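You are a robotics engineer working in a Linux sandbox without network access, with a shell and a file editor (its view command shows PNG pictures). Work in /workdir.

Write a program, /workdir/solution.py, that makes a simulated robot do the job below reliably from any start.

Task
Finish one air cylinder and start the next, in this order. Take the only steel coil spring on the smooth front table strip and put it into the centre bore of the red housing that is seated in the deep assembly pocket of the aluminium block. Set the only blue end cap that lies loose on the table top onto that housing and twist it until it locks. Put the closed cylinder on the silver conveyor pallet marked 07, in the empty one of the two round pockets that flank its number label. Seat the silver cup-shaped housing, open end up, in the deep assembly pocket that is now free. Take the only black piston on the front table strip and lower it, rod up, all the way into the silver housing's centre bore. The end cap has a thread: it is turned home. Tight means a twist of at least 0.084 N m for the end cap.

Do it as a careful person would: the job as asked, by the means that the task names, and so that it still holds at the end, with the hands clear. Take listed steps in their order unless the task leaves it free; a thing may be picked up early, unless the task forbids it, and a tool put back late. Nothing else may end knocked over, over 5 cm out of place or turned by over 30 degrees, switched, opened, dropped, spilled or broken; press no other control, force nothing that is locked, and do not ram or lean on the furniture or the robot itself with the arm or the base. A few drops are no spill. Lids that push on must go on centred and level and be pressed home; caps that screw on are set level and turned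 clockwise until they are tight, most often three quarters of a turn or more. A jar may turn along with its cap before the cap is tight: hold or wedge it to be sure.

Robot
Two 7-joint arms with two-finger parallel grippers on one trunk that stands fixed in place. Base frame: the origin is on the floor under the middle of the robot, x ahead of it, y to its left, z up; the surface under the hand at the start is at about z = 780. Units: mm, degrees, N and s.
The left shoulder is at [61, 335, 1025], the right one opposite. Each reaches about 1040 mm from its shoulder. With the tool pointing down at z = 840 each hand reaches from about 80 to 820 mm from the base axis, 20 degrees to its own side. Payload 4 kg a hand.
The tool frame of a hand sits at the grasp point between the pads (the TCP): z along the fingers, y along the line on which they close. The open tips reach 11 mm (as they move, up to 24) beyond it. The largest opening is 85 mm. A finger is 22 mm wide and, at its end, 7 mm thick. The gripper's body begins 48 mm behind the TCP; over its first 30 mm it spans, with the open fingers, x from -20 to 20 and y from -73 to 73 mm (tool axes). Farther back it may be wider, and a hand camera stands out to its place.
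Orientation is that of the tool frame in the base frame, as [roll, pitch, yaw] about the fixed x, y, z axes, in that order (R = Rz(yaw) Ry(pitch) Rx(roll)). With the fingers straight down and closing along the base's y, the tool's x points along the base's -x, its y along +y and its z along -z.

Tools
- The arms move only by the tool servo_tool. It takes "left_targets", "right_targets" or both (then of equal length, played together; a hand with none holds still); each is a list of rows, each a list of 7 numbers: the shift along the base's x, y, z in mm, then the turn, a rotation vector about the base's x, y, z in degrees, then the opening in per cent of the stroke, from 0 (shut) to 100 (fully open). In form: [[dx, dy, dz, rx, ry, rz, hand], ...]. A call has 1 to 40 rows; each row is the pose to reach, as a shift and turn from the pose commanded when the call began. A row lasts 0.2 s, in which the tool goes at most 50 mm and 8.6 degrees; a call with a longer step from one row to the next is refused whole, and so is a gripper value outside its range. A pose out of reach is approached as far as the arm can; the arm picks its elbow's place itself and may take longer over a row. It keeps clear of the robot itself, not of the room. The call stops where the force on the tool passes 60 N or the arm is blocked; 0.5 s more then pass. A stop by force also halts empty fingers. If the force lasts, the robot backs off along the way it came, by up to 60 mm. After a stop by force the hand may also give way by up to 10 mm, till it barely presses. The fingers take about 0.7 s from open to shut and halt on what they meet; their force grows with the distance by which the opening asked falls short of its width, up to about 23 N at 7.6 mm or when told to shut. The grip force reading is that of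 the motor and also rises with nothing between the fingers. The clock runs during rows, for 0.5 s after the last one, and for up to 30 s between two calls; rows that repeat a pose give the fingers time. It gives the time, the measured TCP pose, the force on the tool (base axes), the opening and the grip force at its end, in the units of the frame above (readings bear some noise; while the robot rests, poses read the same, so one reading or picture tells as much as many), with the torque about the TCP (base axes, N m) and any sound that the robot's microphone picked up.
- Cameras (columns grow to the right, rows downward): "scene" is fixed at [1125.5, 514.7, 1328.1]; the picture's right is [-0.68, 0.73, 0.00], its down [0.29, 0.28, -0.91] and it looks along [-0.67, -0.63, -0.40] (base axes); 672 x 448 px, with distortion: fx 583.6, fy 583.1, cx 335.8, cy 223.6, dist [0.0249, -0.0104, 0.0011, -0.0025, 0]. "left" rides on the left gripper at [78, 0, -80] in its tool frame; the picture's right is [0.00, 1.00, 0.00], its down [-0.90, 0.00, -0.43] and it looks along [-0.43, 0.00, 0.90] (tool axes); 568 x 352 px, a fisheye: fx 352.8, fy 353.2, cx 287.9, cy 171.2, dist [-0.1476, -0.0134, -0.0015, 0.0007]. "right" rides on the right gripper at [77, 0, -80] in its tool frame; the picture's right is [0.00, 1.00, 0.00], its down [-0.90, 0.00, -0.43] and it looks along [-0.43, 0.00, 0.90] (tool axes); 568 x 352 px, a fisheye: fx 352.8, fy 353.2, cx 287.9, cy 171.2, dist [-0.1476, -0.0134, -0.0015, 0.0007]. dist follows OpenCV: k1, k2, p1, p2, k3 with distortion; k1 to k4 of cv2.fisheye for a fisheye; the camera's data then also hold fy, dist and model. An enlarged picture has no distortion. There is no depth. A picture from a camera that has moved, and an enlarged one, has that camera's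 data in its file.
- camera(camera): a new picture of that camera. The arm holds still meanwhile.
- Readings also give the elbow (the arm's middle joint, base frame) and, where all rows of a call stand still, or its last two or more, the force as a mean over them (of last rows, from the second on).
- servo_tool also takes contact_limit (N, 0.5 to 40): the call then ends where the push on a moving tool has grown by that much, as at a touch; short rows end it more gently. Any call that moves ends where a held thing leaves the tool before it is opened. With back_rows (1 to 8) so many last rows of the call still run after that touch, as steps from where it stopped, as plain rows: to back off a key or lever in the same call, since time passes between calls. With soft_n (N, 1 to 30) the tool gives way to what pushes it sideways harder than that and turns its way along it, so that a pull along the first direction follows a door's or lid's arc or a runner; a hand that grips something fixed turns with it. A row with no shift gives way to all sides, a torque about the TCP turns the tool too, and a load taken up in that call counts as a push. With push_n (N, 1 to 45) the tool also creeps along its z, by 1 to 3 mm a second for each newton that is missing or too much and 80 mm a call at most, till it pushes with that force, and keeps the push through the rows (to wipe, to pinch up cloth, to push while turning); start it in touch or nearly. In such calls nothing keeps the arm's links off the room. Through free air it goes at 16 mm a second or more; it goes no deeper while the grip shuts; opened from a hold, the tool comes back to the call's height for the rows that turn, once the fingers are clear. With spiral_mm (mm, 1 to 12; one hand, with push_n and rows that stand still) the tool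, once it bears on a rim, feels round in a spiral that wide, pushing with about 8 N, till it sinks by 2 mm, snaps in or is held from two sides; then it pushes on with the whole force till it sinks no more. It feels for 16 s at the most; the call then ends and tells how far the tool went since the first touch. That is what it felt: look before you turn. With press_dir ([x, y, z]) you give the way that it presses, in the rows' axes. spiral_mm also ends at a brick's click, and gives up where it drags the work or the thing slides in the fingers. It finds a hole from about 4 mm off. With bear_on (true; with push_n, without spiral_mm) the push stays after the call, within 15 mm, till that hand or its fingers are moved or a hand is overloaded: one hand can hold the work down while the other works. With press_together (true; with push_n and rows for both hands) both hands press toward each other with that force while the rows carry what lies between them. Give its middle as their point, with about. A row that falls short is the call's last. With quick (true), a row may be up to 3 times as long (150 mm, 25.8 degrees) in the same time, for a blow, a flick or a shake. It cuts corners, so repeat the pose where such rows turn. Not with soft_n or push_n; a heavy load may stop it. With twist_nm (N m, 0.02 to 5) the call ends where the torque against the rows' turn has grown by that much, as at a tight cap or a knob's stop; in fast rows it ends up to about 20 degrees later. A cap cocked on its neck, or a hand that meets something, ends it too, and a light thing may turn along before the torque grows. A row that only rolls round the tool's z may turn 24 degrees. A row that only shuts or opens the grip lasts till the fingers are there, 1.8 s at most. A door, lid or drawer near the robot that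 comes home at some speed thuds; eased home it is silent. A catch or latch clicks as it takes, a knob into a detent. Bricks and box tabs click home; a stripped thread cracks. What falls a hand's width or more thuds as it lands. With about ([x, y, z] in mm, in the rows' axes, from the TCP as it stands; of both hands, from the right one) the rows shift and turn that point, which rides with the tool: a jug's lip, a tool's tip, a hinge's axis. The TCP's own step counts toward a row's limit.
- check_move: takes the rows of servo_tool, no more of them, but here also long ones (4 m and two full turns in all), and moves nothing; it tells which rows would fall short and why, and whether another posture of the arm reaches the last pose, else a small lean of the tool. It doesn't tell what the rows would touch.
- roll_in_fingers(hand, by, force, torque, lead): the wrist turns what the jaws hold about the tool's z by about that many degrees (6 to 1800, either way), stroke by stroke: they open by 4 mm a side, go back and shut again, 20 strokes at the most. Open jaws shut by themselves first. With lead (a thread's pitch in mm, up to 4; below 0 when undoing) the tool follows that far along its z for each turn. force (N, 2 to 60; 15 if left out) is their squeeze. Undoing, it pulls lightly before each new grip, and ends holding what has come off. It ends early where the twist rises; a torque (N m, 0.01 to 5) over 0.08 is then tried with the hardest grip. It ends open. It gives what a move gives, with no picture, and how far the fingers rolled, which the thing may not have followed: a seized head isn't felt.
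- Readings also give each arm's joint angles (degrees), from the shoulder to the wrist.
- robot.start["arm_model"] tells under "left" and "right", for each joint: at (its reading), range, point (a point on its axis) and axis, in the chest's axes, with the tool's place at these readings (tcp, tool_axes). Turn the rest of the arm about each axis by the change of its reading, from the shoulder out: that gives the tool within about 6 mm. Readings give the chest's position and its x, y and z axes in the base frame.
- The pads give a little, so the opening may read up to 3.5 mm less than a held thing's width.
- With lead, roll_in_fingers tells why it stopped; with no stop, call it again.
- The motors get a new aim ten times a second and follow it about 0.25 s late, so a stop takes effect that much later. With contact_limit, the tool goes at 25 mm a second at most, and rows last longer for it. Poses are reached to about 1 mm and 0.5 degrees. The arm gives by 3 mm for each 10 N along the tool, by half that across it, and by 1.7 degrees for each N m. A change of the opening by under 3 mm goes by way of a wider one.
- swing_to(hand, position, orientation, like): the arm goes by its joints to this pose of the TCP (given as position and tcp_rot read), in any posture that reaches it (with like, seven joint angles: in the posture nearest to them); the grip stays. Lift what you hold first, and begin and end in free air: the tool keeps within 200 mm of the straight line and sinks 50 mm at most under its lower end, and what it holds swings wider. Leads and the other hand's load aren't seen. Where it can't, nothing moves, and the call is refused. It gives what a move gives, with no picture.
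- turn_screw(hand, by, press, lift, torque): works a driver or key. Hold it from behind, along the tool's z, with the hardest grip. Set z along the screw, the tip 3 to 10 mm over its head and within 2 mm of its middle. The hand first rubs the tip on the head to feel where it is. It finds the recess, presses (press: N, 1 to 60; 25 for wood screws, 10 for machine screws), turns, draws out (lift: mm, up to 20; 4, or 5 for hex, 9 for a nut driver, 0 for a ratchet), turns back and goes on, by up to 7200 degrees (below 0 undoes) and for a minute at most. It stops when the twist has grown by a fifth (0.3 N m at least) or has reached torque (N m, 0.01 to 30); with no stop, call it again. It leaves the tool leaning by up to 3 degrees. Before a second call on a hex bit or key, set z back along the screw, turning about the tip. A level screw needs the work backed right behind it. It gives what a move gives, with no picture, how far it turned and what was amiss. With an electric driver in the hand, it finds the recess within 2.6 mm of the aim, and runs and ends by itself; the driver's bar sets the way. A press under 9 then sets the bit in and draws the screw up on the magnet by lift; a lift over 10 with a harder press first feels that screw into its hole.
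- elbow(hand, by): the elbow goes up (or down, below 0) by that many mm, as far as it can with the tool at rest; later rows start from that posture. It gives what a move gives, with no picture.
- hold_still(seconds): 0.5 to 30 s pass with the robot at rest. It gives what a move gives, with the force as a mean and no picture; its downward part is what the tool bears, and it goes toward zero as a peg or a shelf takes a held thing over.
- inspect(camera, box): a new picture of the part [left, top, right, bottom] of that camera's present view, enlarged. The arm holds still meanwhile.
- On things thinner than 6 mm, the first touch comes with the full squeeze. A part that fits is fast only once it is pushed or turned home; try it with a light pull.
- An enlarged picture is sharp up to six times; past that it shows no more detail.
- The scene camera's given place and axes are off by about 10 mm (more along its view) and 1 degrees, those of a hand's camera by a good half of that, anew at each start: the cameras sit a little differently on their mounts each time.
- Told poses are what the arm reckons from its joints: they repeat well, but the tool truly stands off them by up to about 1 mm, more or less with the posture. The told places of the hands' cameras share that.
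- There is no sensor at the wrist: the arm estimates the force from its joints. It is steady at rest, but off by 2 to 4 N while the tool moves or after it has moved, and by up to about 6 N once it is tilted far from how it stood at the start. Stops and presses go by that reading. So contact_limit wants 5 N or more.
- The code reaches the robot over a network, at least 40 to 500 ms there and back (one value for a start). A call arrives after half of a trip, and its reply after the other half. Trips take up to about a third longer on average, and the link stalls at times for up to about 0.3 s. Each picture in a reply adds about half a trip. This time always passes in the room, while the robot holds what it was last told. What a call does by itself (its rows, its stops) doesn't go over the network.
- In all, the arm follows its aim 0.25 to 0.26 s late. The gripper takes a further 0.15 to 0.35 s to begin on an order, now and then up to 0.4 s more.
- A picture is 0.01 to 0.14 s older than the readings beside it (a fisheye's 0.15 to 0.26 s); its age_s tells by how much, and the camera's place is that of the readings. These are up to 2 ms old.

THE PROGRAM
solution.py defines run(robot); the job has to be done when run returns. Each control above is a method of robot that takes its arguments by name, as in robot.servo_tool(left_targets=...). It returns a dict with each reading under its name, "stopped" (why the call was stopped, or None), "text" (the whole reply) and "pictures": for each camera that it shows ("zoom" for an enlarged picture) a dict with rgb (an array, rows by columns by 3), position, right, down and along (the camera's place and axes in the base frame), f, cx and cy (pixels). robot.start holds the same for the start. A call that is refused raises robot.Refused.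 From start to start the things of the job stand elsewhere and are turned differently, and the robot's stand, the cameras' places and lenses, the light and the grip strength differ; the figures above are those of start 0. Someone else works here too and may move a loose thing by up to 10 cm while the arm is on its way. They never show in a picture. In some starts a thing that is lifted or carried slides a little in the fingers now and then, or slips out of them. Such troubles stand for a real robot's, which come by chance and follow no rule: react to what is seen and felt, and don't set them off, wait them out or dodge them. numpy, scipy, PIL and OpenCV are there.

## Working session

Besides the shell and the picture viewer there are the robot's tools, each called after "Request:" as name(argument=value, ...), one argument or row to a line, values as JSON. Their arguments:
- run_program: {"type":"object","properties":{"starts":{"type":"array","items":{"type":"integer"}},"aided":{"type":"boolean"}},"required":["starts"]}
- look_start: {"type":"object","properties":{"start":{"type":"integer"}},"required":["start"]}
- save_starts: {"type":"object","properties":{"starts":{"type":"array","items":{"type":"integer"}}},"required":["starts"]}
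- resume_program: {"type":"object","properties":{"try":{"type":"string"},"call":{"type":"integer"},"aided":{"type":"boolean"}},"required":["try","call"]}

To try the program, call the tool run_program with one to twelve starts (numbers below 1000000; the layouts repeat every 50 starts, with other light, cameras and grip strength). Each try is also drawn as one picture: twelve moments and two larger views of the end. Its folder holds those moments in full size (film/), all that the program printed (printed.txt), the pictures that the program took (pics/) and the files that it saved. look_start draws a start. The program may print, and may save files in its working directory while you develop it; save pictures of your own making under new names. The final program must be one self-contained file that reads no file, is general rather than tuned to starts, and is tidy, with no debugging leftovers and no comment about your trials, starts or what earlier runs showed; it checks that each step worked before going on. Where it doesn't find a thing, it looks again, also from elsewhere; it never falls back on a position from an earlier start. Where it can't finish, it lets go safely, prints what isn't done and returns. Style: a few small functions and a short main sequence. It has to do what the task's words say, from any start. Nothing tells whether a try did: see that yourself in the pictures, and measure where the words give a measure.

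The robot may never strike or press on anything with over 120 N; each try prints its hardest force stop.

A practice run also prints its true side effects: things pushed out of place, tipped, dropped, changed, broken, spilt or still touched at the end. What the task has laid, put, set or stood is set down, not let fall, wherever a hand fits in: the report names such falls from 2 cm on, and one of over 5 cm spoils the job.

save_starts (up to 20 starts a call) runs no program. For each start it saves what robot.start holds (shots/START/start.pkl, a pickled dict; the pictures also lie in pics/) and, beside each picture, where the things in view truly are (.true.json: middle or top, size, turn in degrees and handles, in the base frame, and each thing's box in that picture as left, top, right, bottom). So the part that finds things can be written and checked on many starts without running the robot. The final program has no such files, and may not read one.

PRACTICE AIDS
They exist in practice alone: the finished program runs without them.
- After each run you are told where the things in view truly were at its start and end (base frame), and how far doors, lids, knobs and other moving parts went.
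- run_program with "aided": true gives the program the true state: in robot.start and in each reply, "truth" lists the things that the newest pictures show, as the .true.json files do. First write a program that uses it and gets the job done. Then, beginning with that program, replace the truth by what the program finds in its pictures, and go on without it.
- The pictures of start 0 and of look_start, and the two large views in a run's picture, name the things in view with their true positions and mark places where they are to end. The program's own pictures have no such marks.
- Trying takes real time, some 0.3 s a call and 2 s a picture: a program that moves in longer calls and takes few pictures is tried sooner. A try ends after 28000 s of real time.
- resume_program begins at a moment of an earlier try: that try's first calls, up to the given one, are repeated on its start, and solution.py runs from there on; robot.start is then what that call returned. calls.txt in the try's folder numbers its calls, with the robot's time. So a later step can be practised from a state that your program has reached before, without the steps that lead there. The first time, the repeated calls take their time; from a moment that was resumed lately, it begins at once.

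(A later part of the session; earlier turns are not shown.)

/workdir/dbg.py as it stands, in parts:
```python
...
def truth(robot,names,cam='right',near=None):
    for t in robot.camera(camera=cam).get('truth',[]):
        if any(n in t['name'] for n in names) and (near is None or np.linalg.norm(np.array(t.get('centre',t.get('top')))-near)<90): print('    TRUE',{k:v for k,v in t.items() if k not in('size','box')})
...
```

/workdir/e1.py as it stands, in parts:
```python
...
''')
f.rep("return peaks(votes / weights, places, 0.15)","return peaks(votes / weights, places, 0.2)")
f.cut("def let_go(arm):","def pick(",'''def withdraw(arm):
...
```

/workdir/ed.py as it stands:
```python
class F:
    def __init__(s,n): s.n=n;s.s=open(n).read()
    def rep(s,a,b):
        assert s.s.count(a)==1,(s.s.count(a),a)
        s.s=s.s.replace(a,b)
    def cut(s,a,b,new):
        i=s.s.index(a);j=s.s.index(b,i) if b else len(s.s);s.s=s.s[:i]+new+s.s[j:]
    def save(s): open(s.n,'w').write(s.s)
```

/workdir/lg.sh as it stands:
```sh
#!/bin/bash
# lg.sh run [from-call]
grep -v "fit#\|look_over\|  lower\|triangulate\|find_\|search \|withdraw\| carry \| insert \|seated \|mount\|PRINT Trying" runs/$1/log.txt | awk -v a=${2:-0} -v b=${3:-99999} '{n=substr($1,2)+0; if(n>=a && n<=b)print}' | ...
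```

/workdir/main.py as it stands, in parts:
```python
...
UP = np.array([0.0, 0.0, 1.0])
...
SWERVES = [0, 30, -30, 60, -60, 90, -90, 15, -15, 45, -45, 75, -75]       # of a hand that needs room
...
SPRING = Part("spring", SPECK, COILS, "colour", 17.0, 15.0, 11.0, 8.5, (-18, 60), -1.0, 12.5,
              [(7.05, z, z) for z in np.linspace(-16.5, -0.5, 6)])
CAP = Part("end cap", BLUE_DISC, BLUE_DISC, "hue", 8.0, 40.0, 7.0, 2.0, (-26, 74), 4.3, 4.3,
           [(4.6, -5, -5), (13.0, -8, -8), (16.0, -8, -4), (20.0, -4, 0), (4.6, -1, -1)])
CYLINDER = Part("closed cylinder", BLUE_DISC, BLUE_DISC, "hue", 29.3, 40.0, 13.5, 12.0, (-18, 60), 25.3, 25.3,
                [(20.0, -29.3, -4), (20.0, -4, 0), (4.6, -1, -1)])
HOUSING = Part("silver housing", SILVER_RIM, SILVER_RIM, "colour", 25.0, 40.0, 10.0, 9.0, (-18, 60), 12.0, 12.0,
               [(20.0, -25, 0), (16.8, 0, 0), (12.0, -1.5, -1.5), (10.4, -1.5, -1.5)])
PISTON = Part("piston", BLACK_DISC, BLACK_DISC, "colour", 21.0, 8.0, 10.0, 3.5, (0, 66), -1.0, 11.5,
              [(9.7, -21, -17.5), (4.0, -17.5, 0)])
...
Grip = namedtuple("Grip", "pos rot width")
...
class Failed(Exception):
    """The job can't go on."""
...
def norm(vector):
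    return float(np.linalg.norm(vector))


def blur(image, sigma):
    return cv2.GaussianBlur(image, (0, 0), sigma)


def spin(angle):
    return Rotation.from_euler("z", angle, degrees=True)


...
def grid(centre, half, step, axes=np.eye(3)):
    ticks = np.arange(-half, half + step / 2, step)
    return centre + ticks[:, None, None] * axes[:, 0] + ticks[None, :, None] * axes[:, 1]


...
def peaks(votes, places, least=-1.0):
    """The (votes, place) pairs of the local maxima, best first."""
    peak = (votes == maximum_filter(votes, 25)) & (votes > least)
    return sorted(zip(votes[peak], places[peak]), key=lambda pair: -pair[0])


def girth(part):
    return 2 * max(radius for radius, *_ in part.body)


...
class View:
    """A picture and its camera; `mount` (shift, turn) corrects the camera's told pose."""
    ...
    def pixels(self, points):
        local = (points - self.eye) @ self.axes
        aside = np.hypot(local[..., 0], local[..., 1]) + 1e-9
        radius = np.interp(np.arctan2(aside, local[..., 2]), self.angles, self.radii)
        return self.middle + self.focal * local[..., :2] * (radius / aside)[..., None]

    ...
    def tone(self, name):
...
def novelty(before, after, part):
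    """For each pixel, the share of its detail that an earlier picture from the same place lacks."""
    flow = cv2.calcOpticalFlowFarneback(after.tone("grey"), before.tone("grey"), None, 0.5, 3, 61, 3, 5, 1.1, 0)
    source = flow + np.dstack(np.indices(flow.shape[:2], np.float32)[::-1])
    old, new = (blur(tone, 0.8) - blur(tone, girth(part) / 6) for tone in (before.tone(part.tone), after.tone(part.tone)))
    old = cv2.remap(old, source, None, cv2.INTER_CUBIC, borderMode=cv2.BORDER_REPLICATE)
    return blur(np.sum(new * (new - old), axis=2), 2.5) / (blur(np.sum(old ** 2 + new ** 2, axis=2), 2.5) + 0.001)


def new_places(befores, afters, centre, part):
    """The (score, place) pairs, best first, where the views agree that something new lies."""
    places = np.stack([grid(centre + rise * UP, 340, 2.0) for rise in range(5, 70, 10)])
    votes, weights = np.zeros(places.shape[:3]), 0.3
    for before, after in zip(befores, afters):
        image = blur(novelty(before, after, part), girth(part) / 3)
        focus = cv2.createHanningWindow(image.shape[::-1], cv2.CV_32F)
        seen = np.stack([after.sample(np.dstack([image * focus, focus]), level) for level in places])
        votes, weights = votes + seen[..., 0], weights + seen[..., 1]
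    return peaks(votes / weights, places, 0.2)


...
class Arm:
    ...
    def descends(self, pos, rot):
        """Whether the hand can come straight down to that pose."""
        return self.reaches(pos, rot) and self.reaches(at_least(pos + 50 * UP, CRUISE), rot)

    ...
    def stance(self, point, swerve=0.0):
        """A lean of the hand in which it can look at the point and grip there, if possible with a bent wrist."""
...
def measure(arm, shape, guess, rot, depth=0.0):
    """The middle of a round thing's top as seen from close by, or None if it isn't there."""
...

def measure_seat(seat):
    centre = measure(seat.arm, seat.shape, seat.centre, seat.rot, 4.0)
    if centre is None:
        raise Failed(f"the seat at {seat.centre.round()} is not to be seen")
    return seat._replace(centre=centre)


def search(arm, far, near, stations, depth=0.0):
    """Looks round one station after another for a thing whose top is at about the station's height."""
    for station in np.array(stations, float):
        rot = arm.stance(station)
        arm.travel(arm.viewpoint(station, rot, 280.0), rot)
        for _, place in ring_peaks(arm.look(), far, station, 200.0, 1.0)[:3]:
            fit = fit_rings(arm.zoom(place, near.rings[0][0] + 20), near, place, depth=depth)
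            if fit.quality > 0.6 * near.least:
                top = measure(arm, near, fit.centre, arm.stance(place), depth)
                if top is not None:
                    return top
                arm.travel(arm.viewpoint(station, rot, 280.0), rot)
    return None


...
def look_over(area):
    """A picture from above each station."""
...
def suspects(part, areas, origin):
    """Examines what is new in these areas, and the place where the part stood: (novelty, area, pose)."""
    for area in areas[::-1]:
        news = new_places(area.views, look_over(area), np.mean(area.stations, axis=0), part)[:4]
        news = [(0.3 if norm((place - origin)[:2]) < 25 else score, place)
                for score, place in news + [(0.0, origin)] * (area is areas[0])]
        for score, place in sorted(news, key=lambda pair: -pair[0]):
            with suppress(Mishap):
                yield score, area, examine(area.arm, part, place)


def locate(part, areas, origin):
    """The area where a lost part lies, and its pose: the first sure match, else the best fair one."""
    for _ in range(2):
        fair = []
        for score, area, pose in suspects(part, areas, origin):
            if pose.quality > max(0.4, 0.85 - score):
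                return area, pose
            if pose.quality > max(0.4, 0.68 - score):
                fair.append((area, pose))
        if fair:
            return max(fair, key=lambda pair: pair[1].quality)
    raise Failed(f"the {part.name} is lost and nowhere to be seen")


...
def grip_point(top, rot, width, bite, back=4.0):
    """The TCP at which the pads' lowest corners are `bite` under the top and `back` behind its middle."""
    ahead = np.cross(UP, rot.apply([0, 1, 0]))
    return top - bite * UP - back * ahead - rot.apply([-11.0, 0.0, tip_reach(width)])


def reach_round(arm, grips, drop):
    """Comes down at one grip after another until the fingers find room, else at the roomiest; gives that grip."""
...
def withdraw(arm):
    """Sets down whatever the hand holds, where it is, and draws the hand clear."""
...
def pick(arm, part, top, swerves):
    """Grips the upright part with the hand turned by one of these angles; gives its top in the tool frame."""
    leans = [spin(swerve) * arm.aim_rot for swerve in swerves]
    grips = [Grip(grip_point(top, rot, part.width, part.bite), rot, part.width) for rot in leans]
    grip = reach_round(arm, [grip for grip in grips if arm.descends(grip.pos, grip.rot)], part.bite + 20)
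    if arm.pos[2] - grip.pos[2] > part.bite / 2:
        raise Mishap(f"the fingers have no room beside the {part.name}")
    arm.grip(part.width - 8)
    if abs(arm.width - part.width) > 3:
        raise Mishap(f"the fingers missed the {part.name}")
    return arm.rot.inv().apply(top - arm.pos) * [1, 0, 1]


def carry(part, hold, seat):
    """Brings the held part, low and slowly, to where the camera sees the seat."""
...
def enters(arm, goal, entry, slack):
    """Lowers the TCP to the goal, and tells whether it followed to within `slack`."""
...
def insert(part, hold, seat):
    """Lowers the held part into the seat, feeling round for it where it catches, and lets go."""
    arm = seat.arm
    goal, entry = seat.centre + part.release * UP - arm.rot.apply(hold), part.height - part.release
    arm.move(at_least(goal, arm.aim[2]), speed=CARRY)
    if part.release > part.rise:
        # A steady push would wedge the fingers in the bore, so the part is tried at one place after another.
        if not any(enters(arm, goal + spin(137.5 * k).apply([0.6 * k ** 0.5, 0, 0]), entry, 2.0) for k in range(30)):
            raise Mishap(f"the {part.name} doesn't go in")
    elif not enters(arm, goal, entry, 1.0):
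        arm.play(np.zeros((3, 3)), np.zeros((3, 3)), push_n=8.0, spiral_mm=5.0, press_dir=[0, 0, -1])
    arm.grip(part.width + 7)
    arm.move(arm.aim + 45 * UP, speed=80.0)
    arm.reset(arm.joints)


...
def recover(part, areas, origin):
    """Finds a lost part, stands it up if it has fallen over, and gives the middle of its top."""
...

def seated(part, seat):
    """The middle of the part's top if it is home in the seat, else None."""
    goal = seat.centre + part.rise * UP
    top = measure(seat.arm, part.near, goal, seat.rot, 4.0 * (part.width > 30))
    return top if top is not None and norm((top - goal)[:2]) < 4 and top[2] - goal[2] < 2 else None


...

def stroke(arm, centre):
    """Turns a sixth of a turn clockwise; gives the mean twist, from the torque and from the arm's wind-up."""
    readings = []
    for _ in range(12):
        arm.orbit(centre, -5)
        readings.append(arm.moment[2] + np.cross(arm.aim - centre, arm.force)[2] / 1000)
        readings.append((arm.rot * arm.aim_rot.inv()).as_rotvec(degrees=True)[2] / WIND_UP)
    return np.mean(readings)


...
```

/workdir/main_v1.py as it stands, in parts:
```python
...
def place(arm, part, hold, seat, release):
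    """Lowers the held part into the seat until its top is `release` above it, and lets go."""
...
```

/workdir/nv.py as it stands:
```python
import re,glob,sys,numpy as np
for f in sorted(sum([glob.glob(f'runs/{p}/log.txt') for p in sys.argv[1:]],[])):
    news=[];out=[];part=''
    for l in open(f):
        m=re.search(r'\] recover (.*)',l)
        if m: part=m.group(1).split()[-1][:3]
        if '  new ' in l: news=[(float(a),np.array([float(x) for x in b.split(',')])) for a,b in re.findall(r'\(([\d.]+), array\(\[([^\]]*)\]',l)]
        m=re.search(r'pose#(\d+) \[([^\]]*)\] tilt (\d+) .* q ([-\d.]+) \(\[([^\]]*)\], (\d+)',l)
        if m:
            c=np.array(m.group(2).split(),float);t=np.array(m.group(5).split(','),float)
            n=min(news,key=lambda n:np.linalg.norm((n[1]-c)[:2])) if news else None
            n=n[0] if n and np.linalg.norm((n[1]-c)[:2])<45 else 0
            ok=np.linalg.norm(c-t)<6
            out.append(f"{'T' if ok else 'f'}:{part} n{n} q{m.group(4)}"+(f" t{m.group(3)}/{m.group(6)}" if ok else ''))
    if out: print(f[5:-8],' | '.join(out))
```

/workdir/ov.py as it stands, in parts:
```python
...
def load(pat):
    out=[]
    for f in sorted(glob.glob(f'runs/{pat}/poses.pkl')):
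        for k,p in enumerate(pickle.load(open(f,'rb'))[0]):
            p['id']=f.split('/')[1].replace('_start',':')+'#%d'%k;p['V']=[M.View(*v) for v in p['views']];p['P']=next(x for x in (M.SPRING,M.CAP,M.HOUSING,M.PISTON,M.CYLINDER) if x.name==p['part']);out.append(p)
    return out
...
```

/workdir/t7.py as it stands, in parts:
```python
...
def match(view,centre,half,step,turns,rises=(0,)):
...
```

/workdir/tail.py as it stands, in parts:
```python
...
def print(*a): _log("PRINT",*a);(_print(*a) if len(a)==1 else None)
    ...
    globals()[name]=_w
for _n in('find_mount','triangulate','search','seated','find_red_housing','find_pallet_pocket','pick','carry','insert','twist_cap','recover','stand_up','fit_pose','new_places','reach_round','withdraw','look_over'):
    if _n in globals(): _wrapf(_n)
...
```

```bash
cd /workdir; for d in runs/046*; do grep "PRINT twist" $d/log.txt | tail -1; grep POSTURE $d/log.txt | grep -v "^\[1 "; done; python nv.py '046*'; ./lg.sh 046_start13 95; ./lg.sh 046_start15 140
```

```text
[377 t565] PRINT twist 34 [0.02 0.1  0.16 0.1  0.17] -0.08
[115 t189]   POSTURE right [-10.  -2. -28. 108.   9.  51. -24.] [455.2, -233.0, 1080.2] [-180.0, -24.9, -0.6]
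[410 t622]   POSTURE right [ 10.   2. -14. 104.  26.  70. -84.] [426.6, -304.5, 1079.9] [180.0, -24.7, -51.7]
[545 t857]   POSTURE right [ -0.  -1. -16. 107.  23.  61. -63.] [440.6, -324.8, 1080.1] [-180.0, -25.1, -37.5]
[315 t431] PRINT twist 34 [0.03 0.07 0.12 0.14 0.14] 0.0
[347 t478]   POSTURE right [ 19.  -1.   1. 107.  23.  60. -61.] [447.0, -311.1, 1080.2] [179.9, -25.0, -34.0]
[208 t359]   POSTURE right [ 43.  -4.  13. 110.  18.  55. -42.] [430.0, -203.3, 1080.2] [-179.9, -24.9, -4.0]
[383 t559] PRINT twist 32.8 [0.02 0.13 0.14 0.21 0.19] 0.05
[118 t188]   POSTURE right [ -8.  -2. -27. 107.  10.  51. -24.] [458.1, -226.0, 1080.6] [180.0, -25.0, 0.1]
[416 t616]   POSTURE right [ 13.   2. -11. 104.  26.  70. -83.] [427.2, -306.0, 1081.1] [179.8, -24.8, -51.5]
[314 t571] PRINT twist 34 [0.01 0.14 0.15 0.12 0.14] 0.0
[315 t429] PRINT twist 33.6 [0.06 0.21 0.12 0.15 0.19] 0.06
[314 t418] PRINT twist 34 [0.06 0.15 0.2  0.12 0.19] 0.1
[347 t471]   POSTURE right [ 13.  -3. -11. 108.  23.  63. -66.] [421.3, -285.0, 1081.5] [-179.9, -24.8, -33.9]
046_start10 T:spr n0.67 q0.73 t4/0 | T:pis n0 q0.79 t0/0
046_start13 f:spr n0 q0.02 | f:spr n0 q0.02
046_start14 T:spr n0.64 q0.76 t2/0 | T:hou n0.83 q0.74 t1/0 | T:pis n0.89 q0.74 t0/0
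046_start15 T:cap n0.44 q0.83 t13/14 | T:cap n0.47 q0.81 t8/0
[103 t172] pick spring right
[105 t176] reach_round [466.1 -36.1 812.6] [-180. -25. 6.] [465.8 -35.3 812.6]
[106 t178] grip (7.0,) pos [465.9 -35.3 812.9] F [2. 0.1 0.2] w 14.8 ['coi 470,-35,788 y-90 t0']
[109 t187] !! ['row 11 (right hand): the held thing left the tool] [642.4, -163.9, 864.0] 
[110 t188] grip (7.0,) pos [ 641.6 -163. 863.3] F [ 0.4 -0.6 -1. ] w 6.8 []
[119 t206] recover spring
[150 t256] new []
[163 t273] pose#0 [459.4 -17.9 788.5] tilt 100 head -2 score -169.7 q 0.02 ([602.0, 17.0, 788.0], 90)
[192 t326] new []
[205 t344] pose#1 [459.1 -18.6 789.9] tilt 100 head -2 score -169.4 q 0.02 ([602.0, 17.0, 788.0], 90)
[205 t344] PRINT Stopped: the spring is lost and nowhere to be seen. Not done: spring into the red housing; end cap on and tight; cylinder onto pallet 07; silver housing 
[206 t355] grip (85.0,) pos [359.9 14.4 883.7] F [1.6 0.7 0.5] w 85.2 []
[208 t359] POSTURE right [ 43. -4. 13. 110. 18. 55. -42.] [430.0, -203.3, 1080.2] [-179.9, -24.9, -4.0]
[154 t263] pick end cap right
[156 t267] reach_round [ 733.7 -172.1 806. ] [180. -25. 14.] [ 733.5 -171.7 806. ]
[157 t269] grip (32.0,) pos [ 733.8 -172.1 805.9] F [-0.9 1.2 -0.1] w 39.3 ['end 738,-171,784 y-89 t0']
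[159 t274] slide end cap [ 0.8 1.3 -0.2] tilt 0
[165 t299] !! ['the right tool went since the first touch: [-1.4, -1.8, -0.3]'] [839.6, -106.0, 854.9] 
[166 t302] grip (47.0,) pos [ 839.7 -106.2 854.9] F [-0.5 1.3 0.2] w 47.2 ['coi 844,-102,822 y-43 t0', 'cyl 844,-103,819 y-36 t0', 'end 844,-103,832 y-83 t0', 'pis 844,-1
[172 t308] recover end cap
[203 t360] new [(0.44, array([ 839., -124., 835.]))]
[213 t377] pose#0 [ 844.8 -107.8 836.6] tilt 13 head -89 score 209.1 q 0.83 ([845.0, -107.0, 837.0], 14)
[213 t377] stand_up end cap
[215 t394] reach_round [ 837.6 -108. 850.2] [180. -28. 1.] [ 837.4 -107.7 850. ]
[216 t396] grip (0.0,) pos [ 837.2 -106.3 850.7] F [-2.2 2.4 0.8] w 41.6 ['coi 845,-107,826 y-35 t14', 'cyl 845,-104,824 y-28 t14', 'end 845,-106,836 y-74 t14', 'pis 845,
[217 t397] !! ['row 3 (right hand): the held thing left the tool] [838.9, -107.5, 861.6] 
[218 t399] grip (0.0,) pos [ 836.6 -106.7 852.4] F [-1.8 2.9 -0.4] w 41.2 ['coi 845,-107,829 y-35 t11', 'cyl 845,-104,826 y-28 t11', 'end 844,-106,839 y-73 t11', 'pis 845
[219 t401] !! ['row 4 (right hand): the force on the tool changed by as much as was asked; the '] [836.6, -105.8, 849.2] 
[220 t403] grip (49.2,) pos [ 836.9 -106.8 848.6] F [-0.1 0.7 -0.6] w 48.7 ['coi 845,-106,822 y-35 t0', 'cyl 845,-103,819 y-28 t0', 'end 845,-103,832 y-72 t0', 'pis 845,-
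[256 t465] new [(0.47, array([ 837., -118., 835.]))]
[266 t482] pose#1 [ 844.2 -103.8 833. ] tilt 8 head -127 score 199.1 q 0.81 ([845.0, -103.0, 832.0], 0)
[268 t495] pick end cap right
[270 t499] reach_round [ 840.8 -105.3 855. ] [180. -25. 16.] [ 841. -105.4 855.1]
[271 t502] grip (32.0,) pos [ 840.7 -104.9 855.2] F [-1.1 1.5 -1.9] w 39.9 ['coi 845,-106,822 y-35 t0', 'cyl 845,-103,819 y-28 t0', 'end 845,-103,832 y-73 t0', 'pis 845,-
[273 t505] slide end cap [ 0.7 0.9 -1. ] tilt 0
[275 t506] PRINT Stopped: the seat at [ 844. -103. 832.] is not to be seen. Not done: end cap on and tight; cylinder onto pallet 07; silver housing into the block; piston
[276 t508] grip (32.0,) pos [ 801.9 -115.9 897.1] F [-1.2 -0.4 -0.2] w 39.9 ['coi 806,-117,864 y-35 t0', 'cyl 806,-114,861 y-28 t0', 'end 806,-114,874 y-73 t0', 'pis 806,
[277 t511] !! ['row 11 (right hand): the force on the tool changed by as much as was asked; the'] [803.5, -115.2, 868.2] 
[278 t513] grip (47.9,) pos [ 801.9 -115.9 868.1] F [-0.7 -0.2 -1.1] w 47.7 ['coi 802,-115,831 y-43 t14', 'cyl 805,-115,829 y-30 t14', 'end 802,-115,842 y-73 t14', 'pis 8
```

```bash
cd /workdir; for d in runs/039* runs/041* runs/046*; do echo -n "$d: "; grep -E "slide (end|closed|silver)|since the first" $d/log.txt | sed -E -e 's/.*slide (...).*(\[.*\]) tilt/\1 \2/' -e 's/.*first touch: (\[[^]]*\]).*/SP\1;/' -e 's/  */ /g' | tr '\n' ' '; echo; done; sed -n 160,172p runs/046_start15/calls.txt; grep -E "^\[(16[0-9]|17[0-2]) " runs/046_start15/log.txt | cut -c1-200; cat pk.py
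```

```text
runs/039_start0: 
runs/039_start2: end [1.4 0.5 0.3] 0 SP[-1.6, 0.3, -3.6]; clo [ 0.5 -0.2 0.9] 1 sil [ 0.8 0.8 -0.2] 0 
runs/039_start3: end [-0.3 -0.5 -0.1] 0 clo [ 0. -0.4 0.7] 0 sil [-0. -0.7 0.4] 0 
runs/039_start4: end [0.1 0.7 0.5] 1 SP[-0.1, -1.5, -1.8]; clo [0.6 0. 0.3] 1 sil [ 0.2 0.2 -0.4] 0 
runs/039_start5: end [0.2 0.6 0.3] 0 clo [-0.5 -0.7 0.4] 0 SP[0.2, 2.5, -4.1]; sil [-0.1 -0. 0.6] 0 
runs/039_start6: end [ 1.3 -0.7 -0.1] 0 clo [-0. 0.3 -0.1] 1 SP[0.6, 1.4, -5.8]; sil [ 0.8 -0.4 0.3] 0 
runs/041_start0: end [ 0.1 -0.1 -0. ] 0 SP[-0.4, -1.9, -0.7]; clo [0.2 0.5 0.4] 0 sil [0.3 0. 0.4] 0 
runs/041_start2: end [ 1.2 0.6 -0.2] 0 SP[-1.7, 0.3, -3.1]; clo [-1.2 1.3 0.2] 4 SP[2.2, 0.8, -3.9]; sil [1.2 0.5 1. ] 0 
runs/041_start3: end [-0.5 0.4 -0.2] 0 SP[-1.7, -2.4, -0.9]; clo [-0.7 -0.2 0.2] 0 sil [-1.2 -0. -2.1] 2 SP[2.5, 0.0, -5.0]; 
runs/041_start7: end [-0.3 0.3 0.5] 0 SP[-0.5, 0.0, -3.1]; 
runs/046_start10: end [-0.1 0.2 0.4] 0 clo [-0.3 -0.6 1.7] 0 sil [0. 0.2 0. ] 0 
runs/046_start12: end [ 1.1 0.7 -0.5] 0 SP[-2.7, 0.9, -3.3]; clo [-0.3 0.5 0. ] 0 sil [ 0.8 0.5 -0.1] 0 
runs/046_start13: 
runs/046_start14: end [0.2 0.1 0.1] 0 SP[-0.8, 0.5, -3.0]; clo [-0.4 0.1 1.2] 1 sil [ 0.6 0.2 -0.2] 2 SP[-2.4, 0.3, -13.3]; 
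runs/046_start15: end [ 0.8 1.3 -0.2] 0 SP[-1.4, -1.8, -0.3]; end [ 0.7 0.9 -1. ] 0 
runs/046_start16: end [ 0.3 -0.2 0.1] 0 clo [-0.5 -0.6 -1.1] 0 sil [-0.1 -0.4 0.2] 0 
runs/046_start7: end [-0.4 -0. -0.4] 0 SP[-0.2, 0.9, -2.4]; clo [-0.3 0.7 -0.4] 0 sil [-0.7 -0.2 -0.2] 0 
runs/046_start8: end [0.5 0.1 1.4] 0 SP[-0.4, 1.0, -2.7]; clo [0.3 0.4 0.8] 2 SP[-2.5, -2.3, -3.4]; sil [0. 0.3 0.6] 0 
160 275.8 s servo_tool
161 276.1 s inspect
162 278.1 s servo_tool
163 280.1 s servo_tool
164 281.5 s servo_tool
165 298.9 s servo_tool
166 301.5 s servo_tool
167 303.1 s servo_tool
168 304.2 s swing_to
169 305.8 s servo_tool
170 306.0 s inspect
171 307.6 s servo_tool
172 307.9 s inspect
[161 t276]   fit#19 measure_seat/measure RED_RIM pic 161 [ 844.1 -103.5  832. ] d [ 0.3 -0.2 -0.1] q 0.87
[161 t276] insert end cap
[165 t299]   !! ['the right tool went since the first touch: [-1.4, -1.8, -0.3]'] [499.9, 420.6, 1079.4] [839.6, -106.0, 854.9] 
[166 t302]     grip (47.0,)  pos [ 839.7 -106.2  854.9] err [-1.2 -1.8  0.7] F [-0.5  1.3  0.2] w 47.2 ['coi 844,-102,822 y-43 t0', 'cyl 844,-103,819 y-36 t0', 'end 844,-103,832 y-83 t0', 'pis 844,-10
[168 t304] seated end cap
[170 t306]   fit#20 seated/measure BLUE_DISC pic 170 [ 845.  -108.3  840.7] d [ 0.8 -4.8  4.4] q 0.76
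[172 t308]   fit#21 seated/measure BLUE_DISC pic 172 [ 845.  -108.5  840.9] d [ 0.  -0.2  4.6] q 0.76
[172 t308] recover end cap
[172 t308] look_over
import glob,sys,re,os
def pic(run,n):
    calls=[l.split() for l in open(f'{run}/calls.txt')];k=sum(c[3] in('inspect','camera') for c in calls[:n])
    return sorted((f for f in glob.glob(f'{run}/pics/*.png') if not os.path.basename(f).startswith('000_')),key=lambda f:int(os.path.basename(f).split('_')[0]))[k-1]
if __name__=='__main__':
    from mont import mont
    fs=[pic('runs/%s_start%s'%tuple(a.split(':')[:2]),int(n)) for a in sys.argv[3:] for n in a.split(':')[2].split(',')]
    mont(fs,'v/a.png',int(sys.argv[1]),float(sys.argv[2]))
```

```bash
cd /workdir; cat mont.py; cat > cr.py <<'EOF'
import sys,pickle,numpy as np,cv2
from main import *
P,N=pickle.load(open(f'runs/{sys.argv[1]}/poses.pkl','rb'))
b,a,c,name=N[int(sys.argv[2])];p=np.array(eval(sys.argv[3]),float)
ims=[]
for (d0,m0),(d1,m1) in zip(b,a):
    v=View(d1,m1);px=v.pixels(p)
    if 0<px[0]<568 and 0<px[1]<352:
        im=v.data['rgb'][...,::-1].copy();cv2.circle(im,tuple(px.astype(int).tolist()),22,(0,255,255),1);ims.append(im)
print(len(ims));ims=(ims+[0*ims[0]]*4)[:4]
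cv2.imwrite('v/a.png',np.vstack([np.hstack(ims[:2]),np.hstack(ims[2:4])]))
EOF
python cr.py 046_start13 0 602,17,788; ./lg.sh 046_start10 525 620
```

```text
import cv2,sys,numpy as np
def mont(files,out,cols=3,scale=1.0,labels=None):
    ims=[cv2.imread(f) if isinstance(f,str) else f for f in files]
    ims=[cv2.resize(i,None,fx=scale,fy=scale,interpolation=cv2.INTER_CUBIC if scale>1 else cv2.INTER_AREA) for i in ims]
    h=max(i.shape[0] for i in ims);w=max(i.shape[1] for i in ims)
    rows=(len(ims)+cols-1)//cols
    M=np.zeros((rows*h,cols*w,3),np.uint8)
    for k,i in enumerate(ims):
        i=i.copy()
        lab=labels[k] if labels else (files[k][-28:] if isinstance(files[k],str) else str(k))
        cv2.putText(i,lab,(3,14),0,0.45,(0,255,255),1)
        M[k//cols*h:k//cols*h+i.shape[0],k%cols*w:k%cols*w+i.shape[1]]=i
    cv2.imwrite(out,M)
if __name__=='__main__':
    mont(sys.argv[4:],sys.argv[1],int(sys.argv[2]),float(sys.argv[3]))
7
[541 t851] pick piston right
[542 t852] grip (85.0,) pos [ 381.3 -228.6 866. ] F [-1.1 1.5 0.7] w 84.7 []
[545 t857] POSTURE right [ -0. -1. -16. 107. 23. 61. -63.] [440.6, -324.8, 1080.1] [-180.0, -25.1, -37.5]
[551 t869] recover piston
[583 t922] new []
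[591 t931] pose#1 [ 416.4 -256.6 790.4] tilt 0 head 0 score 187.5 q 0.79 ([416.0, -256.0, 790.0], 0)
[593 t939] pick piston right
[598 t954] reach_round [ 414.5 -252.4 817.7] [180. -25. -68.] [ 414. -252.5 817.5]
[599 t956] grip (0.0,) pos [ 414.4 -252.5 817.7] F [-1.3 1.1 -0.2] w 7.9 ['pis 416,-256,790 y93 t0']
[602 t969] slide piston [-0.6 0.5 0.1] tilt 0
[609 t978] grip (15.0,) pos [ 788.6 -153.5 860.2] F [-3.4 0.3 -0.5] w 14.4 ['cyl 794,-152,819 y107 t0', 'pis 794,-152,820 y172 t0']
[614 t984] grip (15.0,) pos [ 750.6 -163.3 895.7] F [-1.6 1. 1.3] w 14.4 []
```

View /workdir/v/a.png

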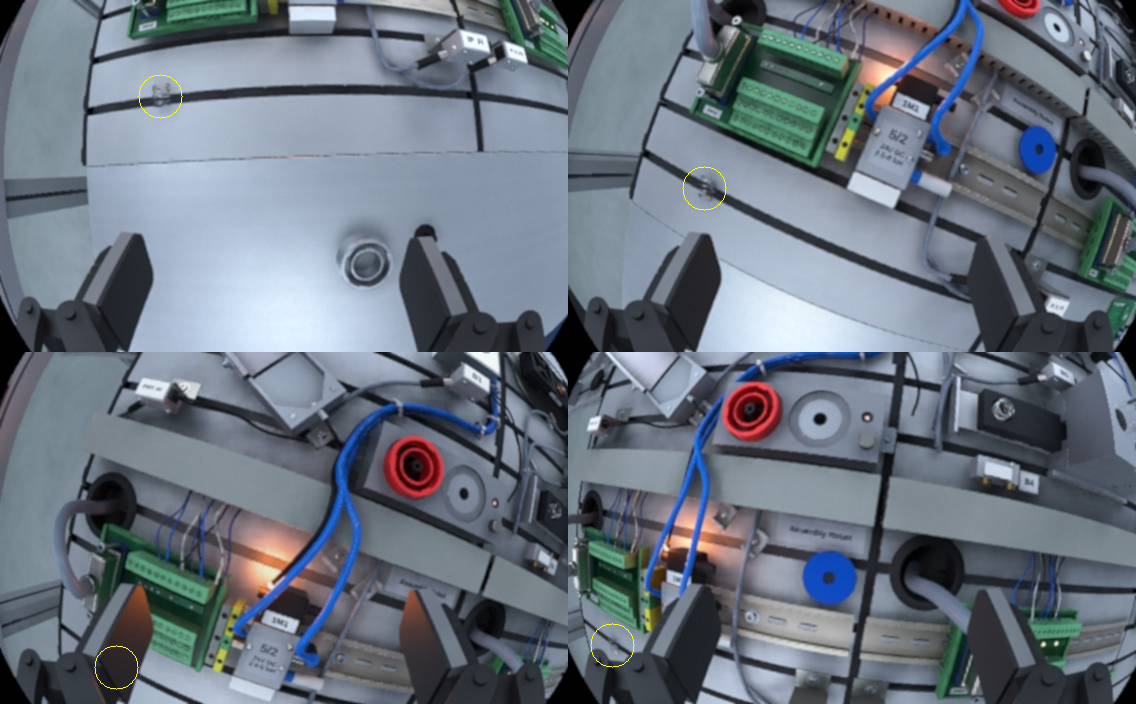

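```bash
cd /workdir; cat > t15.py <<'EOF'
import sys,pickle,glob,re,numpy as np,cv2
from main import *
import main as M
PARTS={p.name:p for p in (SPRING,CAP,CYLINDER,HOUSING,PISTON)}
def cases():
    for f in sorted(glob.glob('runs/*/poses.pkl')):
        r=f.split('/')[1]
        if r<'028' or r in('032_start4',): continue
        try: P,N=pickle.load(open(f,'rb'))
        except Exception: continue
        k=-1;truth={}
        for l in open(f'runs/{r}/log.txt'):
            if '  new ' in l: k+=1
            m=re.search(r'pose#(\d+) \[([^\]]*)\] tilt (\d+) .* q ([-\d.]+) \(\[([^\]]*)\], (\d+)',l)
            if m and k>=0:
                c=np.array(m.group(2).split(),float);t=np.array(m.group(5).split(','),float)
                truth[k]=c if float(m.group(4))>0.6 else t
        for k,(b,a,c,name) in enumerate(N):
            if k in truth and truth[k][1]>-330: yield f'{r[:3]}:{r[9:]}#{k}',[View(*x) for x in b],[View(*x) for x in a],c,PARTS[name],truth[k]
def pair(before,after,part):
    flow = cv2.calcOpticalFlowFarneback(after.tone("grey"), before.tone("grey"), None, 0.5, 3, 61, 3, 5, 1.1, 0)
    source = flow + np.dstack(np.indices(flow.shape[:2], np.float32)[::-1])
    old, new = (blur(tone, 0.8) - blur(tone, girth(part) / 6) for tone in (before.tone(part.tone), after.tone(part.tone)))
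    return cv2.remap(old, source, None, cv2.INTER_CUBIC, borderMode=cv2.BORDER_REPLICATE),new
S=lambda x:np.sum(x,axis=2)
def n0(old,new): return blur(S(new*(new-old)),2.5)/(blur(S(old**2+new**2),2.5)+0.001)
def n1(old,new): return blur(S(new*(new-old)),1.0)/(blur(S(old**2+new**2),1.0)+0.001)
def n2(old,new):
    d=blur(S((new-old)**2),1.5);return d/(d+0.3*blur(S(old**2),1.5)+0.002)
def n3(old,new):
    d=blur(S((new-old)**2),1.5);return d/(d+0.3*blur(S(old**2),1.5)+8*np.median(d)+0.0005)
def n4(old,new):
    d=blur(S((new-old)**2),1.5);x=d/(d+0.15*blur(S(old**2),1.5)+4*np.median(d)+0.0005);return x-blur(x,30)
def vote(ims,afters,centre,part,mask):
    places = np.stack([grid(centre + rise * UP, 340, 2.0) for rise in range(5, 70, 10)]);out=[]
    px=[a.pixels(places).astype(np.float32).reshape(-1,341,2) for a in afters]
    for im in ims:
      for mk in (0,1):
        votes, weights = 0, 0.3
        for image,p in zip(im,px):
            image=blur(image,girth(part)/3);focus = cv2.createHanningWindow(image.shape[::-1], cv2.CV_32F)*(mask if mk else 1)
            seen=cv2.remap(np.dstack([image*focus,focus]),p,None,cv2.INTER_LINEAR).reshape(7,341,341,2)
            votes,weights=votes+seen[...,0],weights+seen[...,1]
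        out.append(peaks(votes/weights,places,0.03)[:12])
    return out
if __name__=='__main__':
  fs=[n0,n1,n2,n3,n4];R=[]
  for name,b,a,c,part,t in cases():
    ps=[pair(x,y,part) for x,y in zip(b,a)]
    mask=np.ones((352,568),np.float32);mask[225:,:170]=0;mask[225:,398:]=0
    res=vote([[f(*p) for p in ps] for f in fs],a,c,part,mask);row=[]
    for pk in res:
        tr=max([s for s,p in pk if norm((p-t)[:2])<30]+[0]);fa=[s for s,p in pk if norm((p-t)[:2])>=45]+[0,0]
        row.append('%2d/%2d,%2d'%(100*tr,100*fa[0],100*fa[1]))
    print('%-10s'%name,part.name[:3],' '.join(row[:2]+row[3::2]),flush=True)
EOF
timeout 570 python t15.py
```

```text
Traceback (most recent call last):
  File "/workdir/t15.py", line 48, in <module>
    for name,b,a,c,part,t in cases():
                             ~~~~~^^
  File "/workdir/t15.py", line 19, in cases
    if k in truth and truth[k][1]>-330: yield f'{r[:3]}:{r[9:]}#{k}',[View(*x) for x in b],[View(*x) for x in a],c,PARTS[name],truth[k]
                                                                                                                   ~~~~~^^^^^^
KeyError: 14.1
```

```bash
cd /workdir; sed -i 's/^def cases/PARTS.update({girth(p):p for p in (SPRING,HOUSING,PISTON)})\ndef cases/' t15.py; timeout 570 python t15.py
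```

```text
028:1#0    spr 47/85,81 47/85,84 52/82,82 70/82,81 66/83,78 52/64,57
028:1#1    sil 42/66,65 44/71,66 45/72,65 67/77,69 64/74,68 30/44,42
028:1#2    pis 83/79,59 82/84,64 78/82,63 81/80,78 81/76,74 62/54,49
028:1#3    sil 65/66,42 71/66,44 72/65,45 77/69,67 74/68,64 42/44,38
028:13#0   spr 51/71,69  0/84,70  0/80,70  0/79,72  0/83,67  0/63,54
028:13#1   sil 35/58,44  0/72,45 35/71,46 64/70,69 61/72,65 25/41,31
028:13#2   pis 71/63,51 85/65,61 82/65,61 82/77,72 84/73,68 61/50,50
028:13#3   sil 44/58,35 45/72,33 46/71,35 69/70,66 65/72,65 27/41,31
028:2#0    spr 59/87,84 66/87,85 59/85,82 56/85,80 62/85,77 53/56,50
028:2#1    sil 72/61,36 73/61,42 71/62,38 77/75,66 75/72,63 34/38,37
028:2#2    pis 59/86,83 57/86,84 54/84,82 71/84,81 66/83,76 43/54,48
028:2#3    sil 61/72,36 61/73,42 62/71,38 75/77,66 72/75,63 37/38,34
028:3#0    spr 60/72,62 68/75,73 63/73,72 58/80,80 65/76,74 57/55,54
028:3#1    sil 41/52,37 49/53,45 48/54,40 62/74,66 55/67,62 31/35,31
028:3#2    pis 64/59,57 66/68,66 65/66,64 77/78,74 73/73,67 49/53,52
028:3#3    sil 52/41,37 53/49,45 54/48,40 74/66,62 67/62,61 28/35,31
028:5#0    spr 68/85,83 72/86,83 66/83,82 63/83,82 60/81,77 52/64,51
028:5#1    sil 66/68,42 66/70,46 66/68,41 76/72,68 66/67,63 30/44,33
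028:5#2    pis 82/82,64 83/82,69 79/81,62 82/82,78 80/75,68 61/49,47
028:5#3    sil 38/68,66 42/70,66 41/68,66 68/76,72 63/67,66 33/44,33
028:6#0    spr 32/74,71 32/76,67 36/77,68 56/79,78 50/74,73 40/56,55
028:6#1    sil 42/36, 6 41/37, 4 40/38, 4 69/64,53 66/64,54 30/38,34
028:6#2    pis 66/63,60 68/60,58 70/59,57 77/76,65 72/72,66 53/54,49
028:6#3    sil  0/42,36  0/41,37  0/40,38  0/69,64  0/66,64 19/38,34
028:7#0    spr 79/58,43 79/70,49 75/70,51 74/79,63 49/65,61 38/48,40
028:7#1    sil  0/19,16  0/22,16  0/24,16 69/62,56  0/57,49 20/33,31
028:7#2    pis 37/76,52 43/76,63 45/75,63 56/78,74 44/66,59 31/47,38
028:7#3    sil 31/45,19 35/45,22 36/44,24  0/62,56 59/57,49 25/33,31
028:8#0    spr 39/77,77 40/83,82 45/81,79 63/79,78 49/76,70 37/59,52
028:8#3    sil 52/67,54 57/72,62 56/70,60 72/68,65 65/64,60 38/40,35
033:7#0    pis 61/24,20 82/21,18 80/22,22 80/63,39 75/60,31 55/48,17
033:7#1    pis 64/24,23 83/24,21 80/25,25 79/63,39 73/60,30 55/48,18
033:7#2    pis 68/26,26 82/26,23 81/27,24 80/63,39 76/59,29 56/48,19
033:7#3    pis 66/25,21 82/22,19 80/24,24 80/63,41 76/59,32 56/48,17
033:7#4    pis 64/23,21 82/21,20 80/22,21 79/63,38 74/60,29 56/48,19
033:7#5    pis 66/24,23 82/20,20 81/21,21 80/64,38 77/60,29 57/48,18
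036:7#0    pis 86/28,25 86/25,22 84/24,24 84/63,41 79/59,31 59/49,18
036:7#1    pis 85/26,26 85/23,21 83/23,22 83/63,41 77/59,31 59/49,18
039:0#0    end 80/ 5, 4 81/ 5, 4 80/ 5, 4 80/10, 9 84/16,14 38/28, 7
039:0#1    end 67/ 4, 4 80/ 4, 4 78/ 4, 4 76/62,11 80/64,16 40/34, 7
039:0#2    end 80/26,23 82/26,23 80/25,23 80/30,29 83/34,34 34/27,15
039:0#3    end 67/26,25 79/26,25 78/25,24 76/62,30 80/63,35 39/33,15
039:0#4    end 83/26,24 85/26,24 83/25,23 81/62,30 84/64,34 36/29,15
039:0#5    end 81/26,24 83/26,24 82/24,23 81/30,30 84/35,34 34/28,15
039:0#6    end 81/26,24 83/26,24 81/25,23 81/31,30 84/35,34 34/28,15
039:0#7    end 80/26,25 82/26,25 81/24,24 81/31,30 84/35,35 35/28,15
039:0#8    end 80/27,24 82/26,24 81/25,23 80/30,29 84/33,33 34/28,14
039:3#0    spr 74/17,15 74/16,15 67/16,15 63/51,39 72/56,33 61/53,28
039:4#0    pis 87/17,14 87/17,15 84/19,18 85/65,32 85/65,34 64/55,22
039:5#0    spr 59/30,23 63/30,20 62/33,24 69/52,43 66/52,42 56/48,27
039:5#1    spr 74/28,22 77/28,24 71/28,27 69/52,46 62/51,40 52/47,25
039:5#2    pis 88/30,23 88/30,26 86/30,27 86/65,42 84/65,37 61/51,22
041:3#0    spr 63/17,16 72/19,17 62/23,17 59/50,45 65/55,38 54/52,32
041:3#1    spr 80/21,20 80/20,19 78/20,20 75/50,50 81/55,43 64/52,31
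041:3#3    spr 25/21,21 27/24,20 28/28,20 51/49,45 56/42,42 52/30,27
046:10#0   spr 66/14,14 66/16,15 58/20,15 52/43,32 64/50,31 55/47,26
046:10#1   pis  0/15,14  0/17,14  0/20,13  0/34,32  0/31,28  0/22,21
046:13#0   spr 19/14,13 24/17,14 27/16,15 52/48,32 54/56,32 52/53,26
046:13#1   spr 19/18,14 24/19,18 28/20,20 54/47,33 56/55,32 53/53,27
046:14#0   spr 63/24,23 67/27,24 58/29,25 54/49,44 55/49,38 47/46,25
046:14#1   sil 82/ 8, 8 82/ 8, 8 80/10, 8 81/64,25 77/62,21 40/34,12
046:14#2   pis 88/23,18 88/23,17 86/24,20 85/66,39 84/65,35 61/51,22
046:15#0   end 43/ 5, 5 43/ 5, 5 42/ 5, 5 61/62, 8 62/64,13 29/33, 6
046:15#1   end 46/ 5, 4 46/ 5, 4 44/ 5, 4 64/62, 9 64/64,13 29/33, 7
```

```bash
cd /workdir; cat > e12.py <<'EOF'
from ed import F
f=F('main.py')
f.rep('"""For each pixel, the share of its detail that an earlier picture from the same place lacks."""','"""Brings out the patches of the part\'s size that differ from an earlier picture from the same place."""')
f.cut("    return blur(np.sum(new * (new - old)","\n\ndef new_places",'''    change = blur(np.sum((new - old) ** 2, axis=2), 1.5)
    share = change / (change + 0.15 * blur(np.sum(old ** 2, axis=2), 1.5) + 4 * np.median(change) + 0.0005)
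    return blur(share, girth(part) / 3) - blur(share, 2 * girth(part))
''')
f.rep('''        image = blur(novelty(before, after, part), girth(part) / 3)
        focus = cv2.createHanningWindow(image.shape[::-1], cv2.CV_32F)
''','''        image = novelty(before, after, part)
        down, across = np.indices(image.shape) / np.reshape(image.shape, (2, 1, 1))
        fingers = (down > 0.64) & (abs(across - 0.5) > 0.2)
        focus = cv2.createHanningWindow(image.shape[::-1], cv2.CV_32F) * ~fingers
''')
f.rep("return peaks(votes / weights, places, 0.2)","return peaks(votes / weights, places, 0.15)")
f.rep("(0.3 if norm((place - origin)[:2]) < 25 else score, place)","(0.35 if norm((place - origin)[:2]) < 15 + girth(part) / 2 else score, place)")
f.rep("max(0.4, 0.85 - score)","max(0.35, 0.92 - score)")
f.rep("max(0.4, 0.68 - score)","max(0.35, 0.78 - score)")
f.rep("fair.append((area, pose))","fair.append((score + pose.quality, area, pose))")
f.rep("return max(fair, key=lambda pair: pair[1].quality)","return max(fair, key=lambda match: match[0])[1:]")
f.rep('''    leans = [spin(swerve) * arm.aim_rot for swerve in swerves]
    grips = [Grip(grip_point(top, rot, part.width, part.bite), rot, part.width) for rot in leans]
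    grip = reach_round(arm, [grip for grip in grips if arm.descends(grip.pos, grip.rot)], part.bite + 20)
''','''    leans = [spin(swerve) * arm.aim_rot for swerve in swerves]
    grips = [Grip(grip_point(top, rot, part.width, part.bite), rot, part.width) for rot in leans]
    grips = [grip for grip, swerve in zip(grips, swerves) if not swerve or arm.descends(grip.pos, grip.rot)]
    grip = reach_round(arm, grips, part.bite + 20)
''')
f.rep("enters(arm, goal, entry, 1.0)","enters(arm, goal, entry, 1.5)")
f.rep("arm.grip(part.width + 7)","arm.grip(1.3 * part.width + 4)")
f.cut("def measure_seat(","def search(",'''def measure_seat(seat):
    """The seat as it is seen now; if a held part hides it, as it was seen before."""
    centre = measure(seat.arm, seat.shape, seat.centre, seat.rot, 4.0)
    return seat if centre is None else seat._replace(centre=centre)


''')
f.cut("def seated(","def stroke(",'''def seated(part, seat, top):
    """Whether the part is home in the seat when the middle of its top is there."""
    return top is not None and norm((top - seat.centre)[:2]) < 4 and top[2] - seat.centre[2] < part.rise + 2


def put(part, seat, areas, stations):
    """Finds the part and takes it to its seat, again if need be, until it is home; gives its top there."""
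    arm, areas = seat.arm, [area._replace(views=look_over(area)) for area in areas]
    depth = 4.0 * (part.width > 30)
    top = origin = search(arm, part.far, part.near, stations, depth * (part is CYLINDER))
    if origin is None:
        raise Failed(f"the {part.name} is nowhere to be seen")
    for attempt in range(10):
        try:
            hold = pick(arm, part, top, np.roll(SWERVES, 1 - attempt) if attempt else [0])
            carry(part, hold, seat)
            seat = measure_seat(seat)
            insert(part, hold, seat)
        except Mishap as mishap:
            print(f"Trying again: {mishap}.")
            withdraw(arm)
        top = measure(arm, part.near, seat.centre + part.rise * UP, seat.rot, depth)
        if not seated(part, seat, top):
            guess = recover(part, areas, origin)
            top = measure(arm, part.near, guess, arm.stance(guess), depth / 2)
            top = guess if top is None else top
        if seated(part, seat, top):
            return top
    raise Failed(f"the {part.name} doesn't go home")


''')
f.save()
f=F('tail.py');f.rep("'seated',","");f.save()
EOF
python e12.py; cat > t16.py <<'EOF'
from t15 import *
o=[]
for name,b,a,c,part,t in cases():
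    if name<sys.argv[1]: continue
    pk=new_places(b,a,c,part)
    tr=max([s for s,p in pk if norm((p-t)[:2])<30]+[0]);fa=[s for s,p in pk if norm((p-t)[:2])>=45]+[0,0]
    d=next((p-t for s,p in pk if s==tr),np.zeros(3))
    o.append('%s %s %2d/%2d,%2d d%d,%d'%(name,part.name[:3],100*tr,100*fa[0],100*fa[1],norm(d[:2]),d[2]))
print(' | '.join(o))
EOF
timeout 570 python t16.py 036
```

```text
036:7#0 pis 63/52,19 d5,-2 | 036:7#1 pis 63/52,19 d1,-4 | 039:0#0 end 66/ 0, 0 d2,-5 | 039:0#1 end 70/58, 0 d0,0 | 039:0#2 end 61/23,21 d0,-4 | 039:0#3 end 69/55,24 d2,1 | 039:0#4 end 62/51,24 d0,2 | 039:0#5 end 62/23,22 d0,-6 | 039:0#6 end 62/23,21 d0,-5 | 039:0#7 end 62/23,22 d1,-6 | 039:0#8 end 62/23,21 d1,-6 | 039:3#0 spr 60/52,27 d3,-2 | 039:4#0 pis 68/59,24 d0,-5 | 039:5#0 spr 56/47,26 d1,7 | 039:5#1 spr 51/47,24 d0,7 | 039:5#2 pis 65/55,24 d1,-4 | 041:3#0 spr 53/51,32 d4,-1 | 041:3#1 spr 62/51,31 d3,-2 | 041:3#3 spr 51/30,27 d3,-1 | 046:10#0 spr 54/46,26 d5,-2 | 046:10#1 pis  0/24,22 d0,0 | 046:13#0 spr 51/52,26 d1,-3 | 046:13#1 spr 52/52,27 d1,-3 | 046:14#0 spr 46/45,25 d5,-2 | 046:14#1 sil 62/52,15 d0,3 | 046:14#2 pis 65/55,24 d0,-5 | 046:15#0 end 51/57, 0 d9,-1 | 046:15#1 end 53/57, 0 d7,2
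```

```bash
cd /workdir; cat main.py tail.py > solution.py; python -c "import solution"
```

```text
(no output)
```

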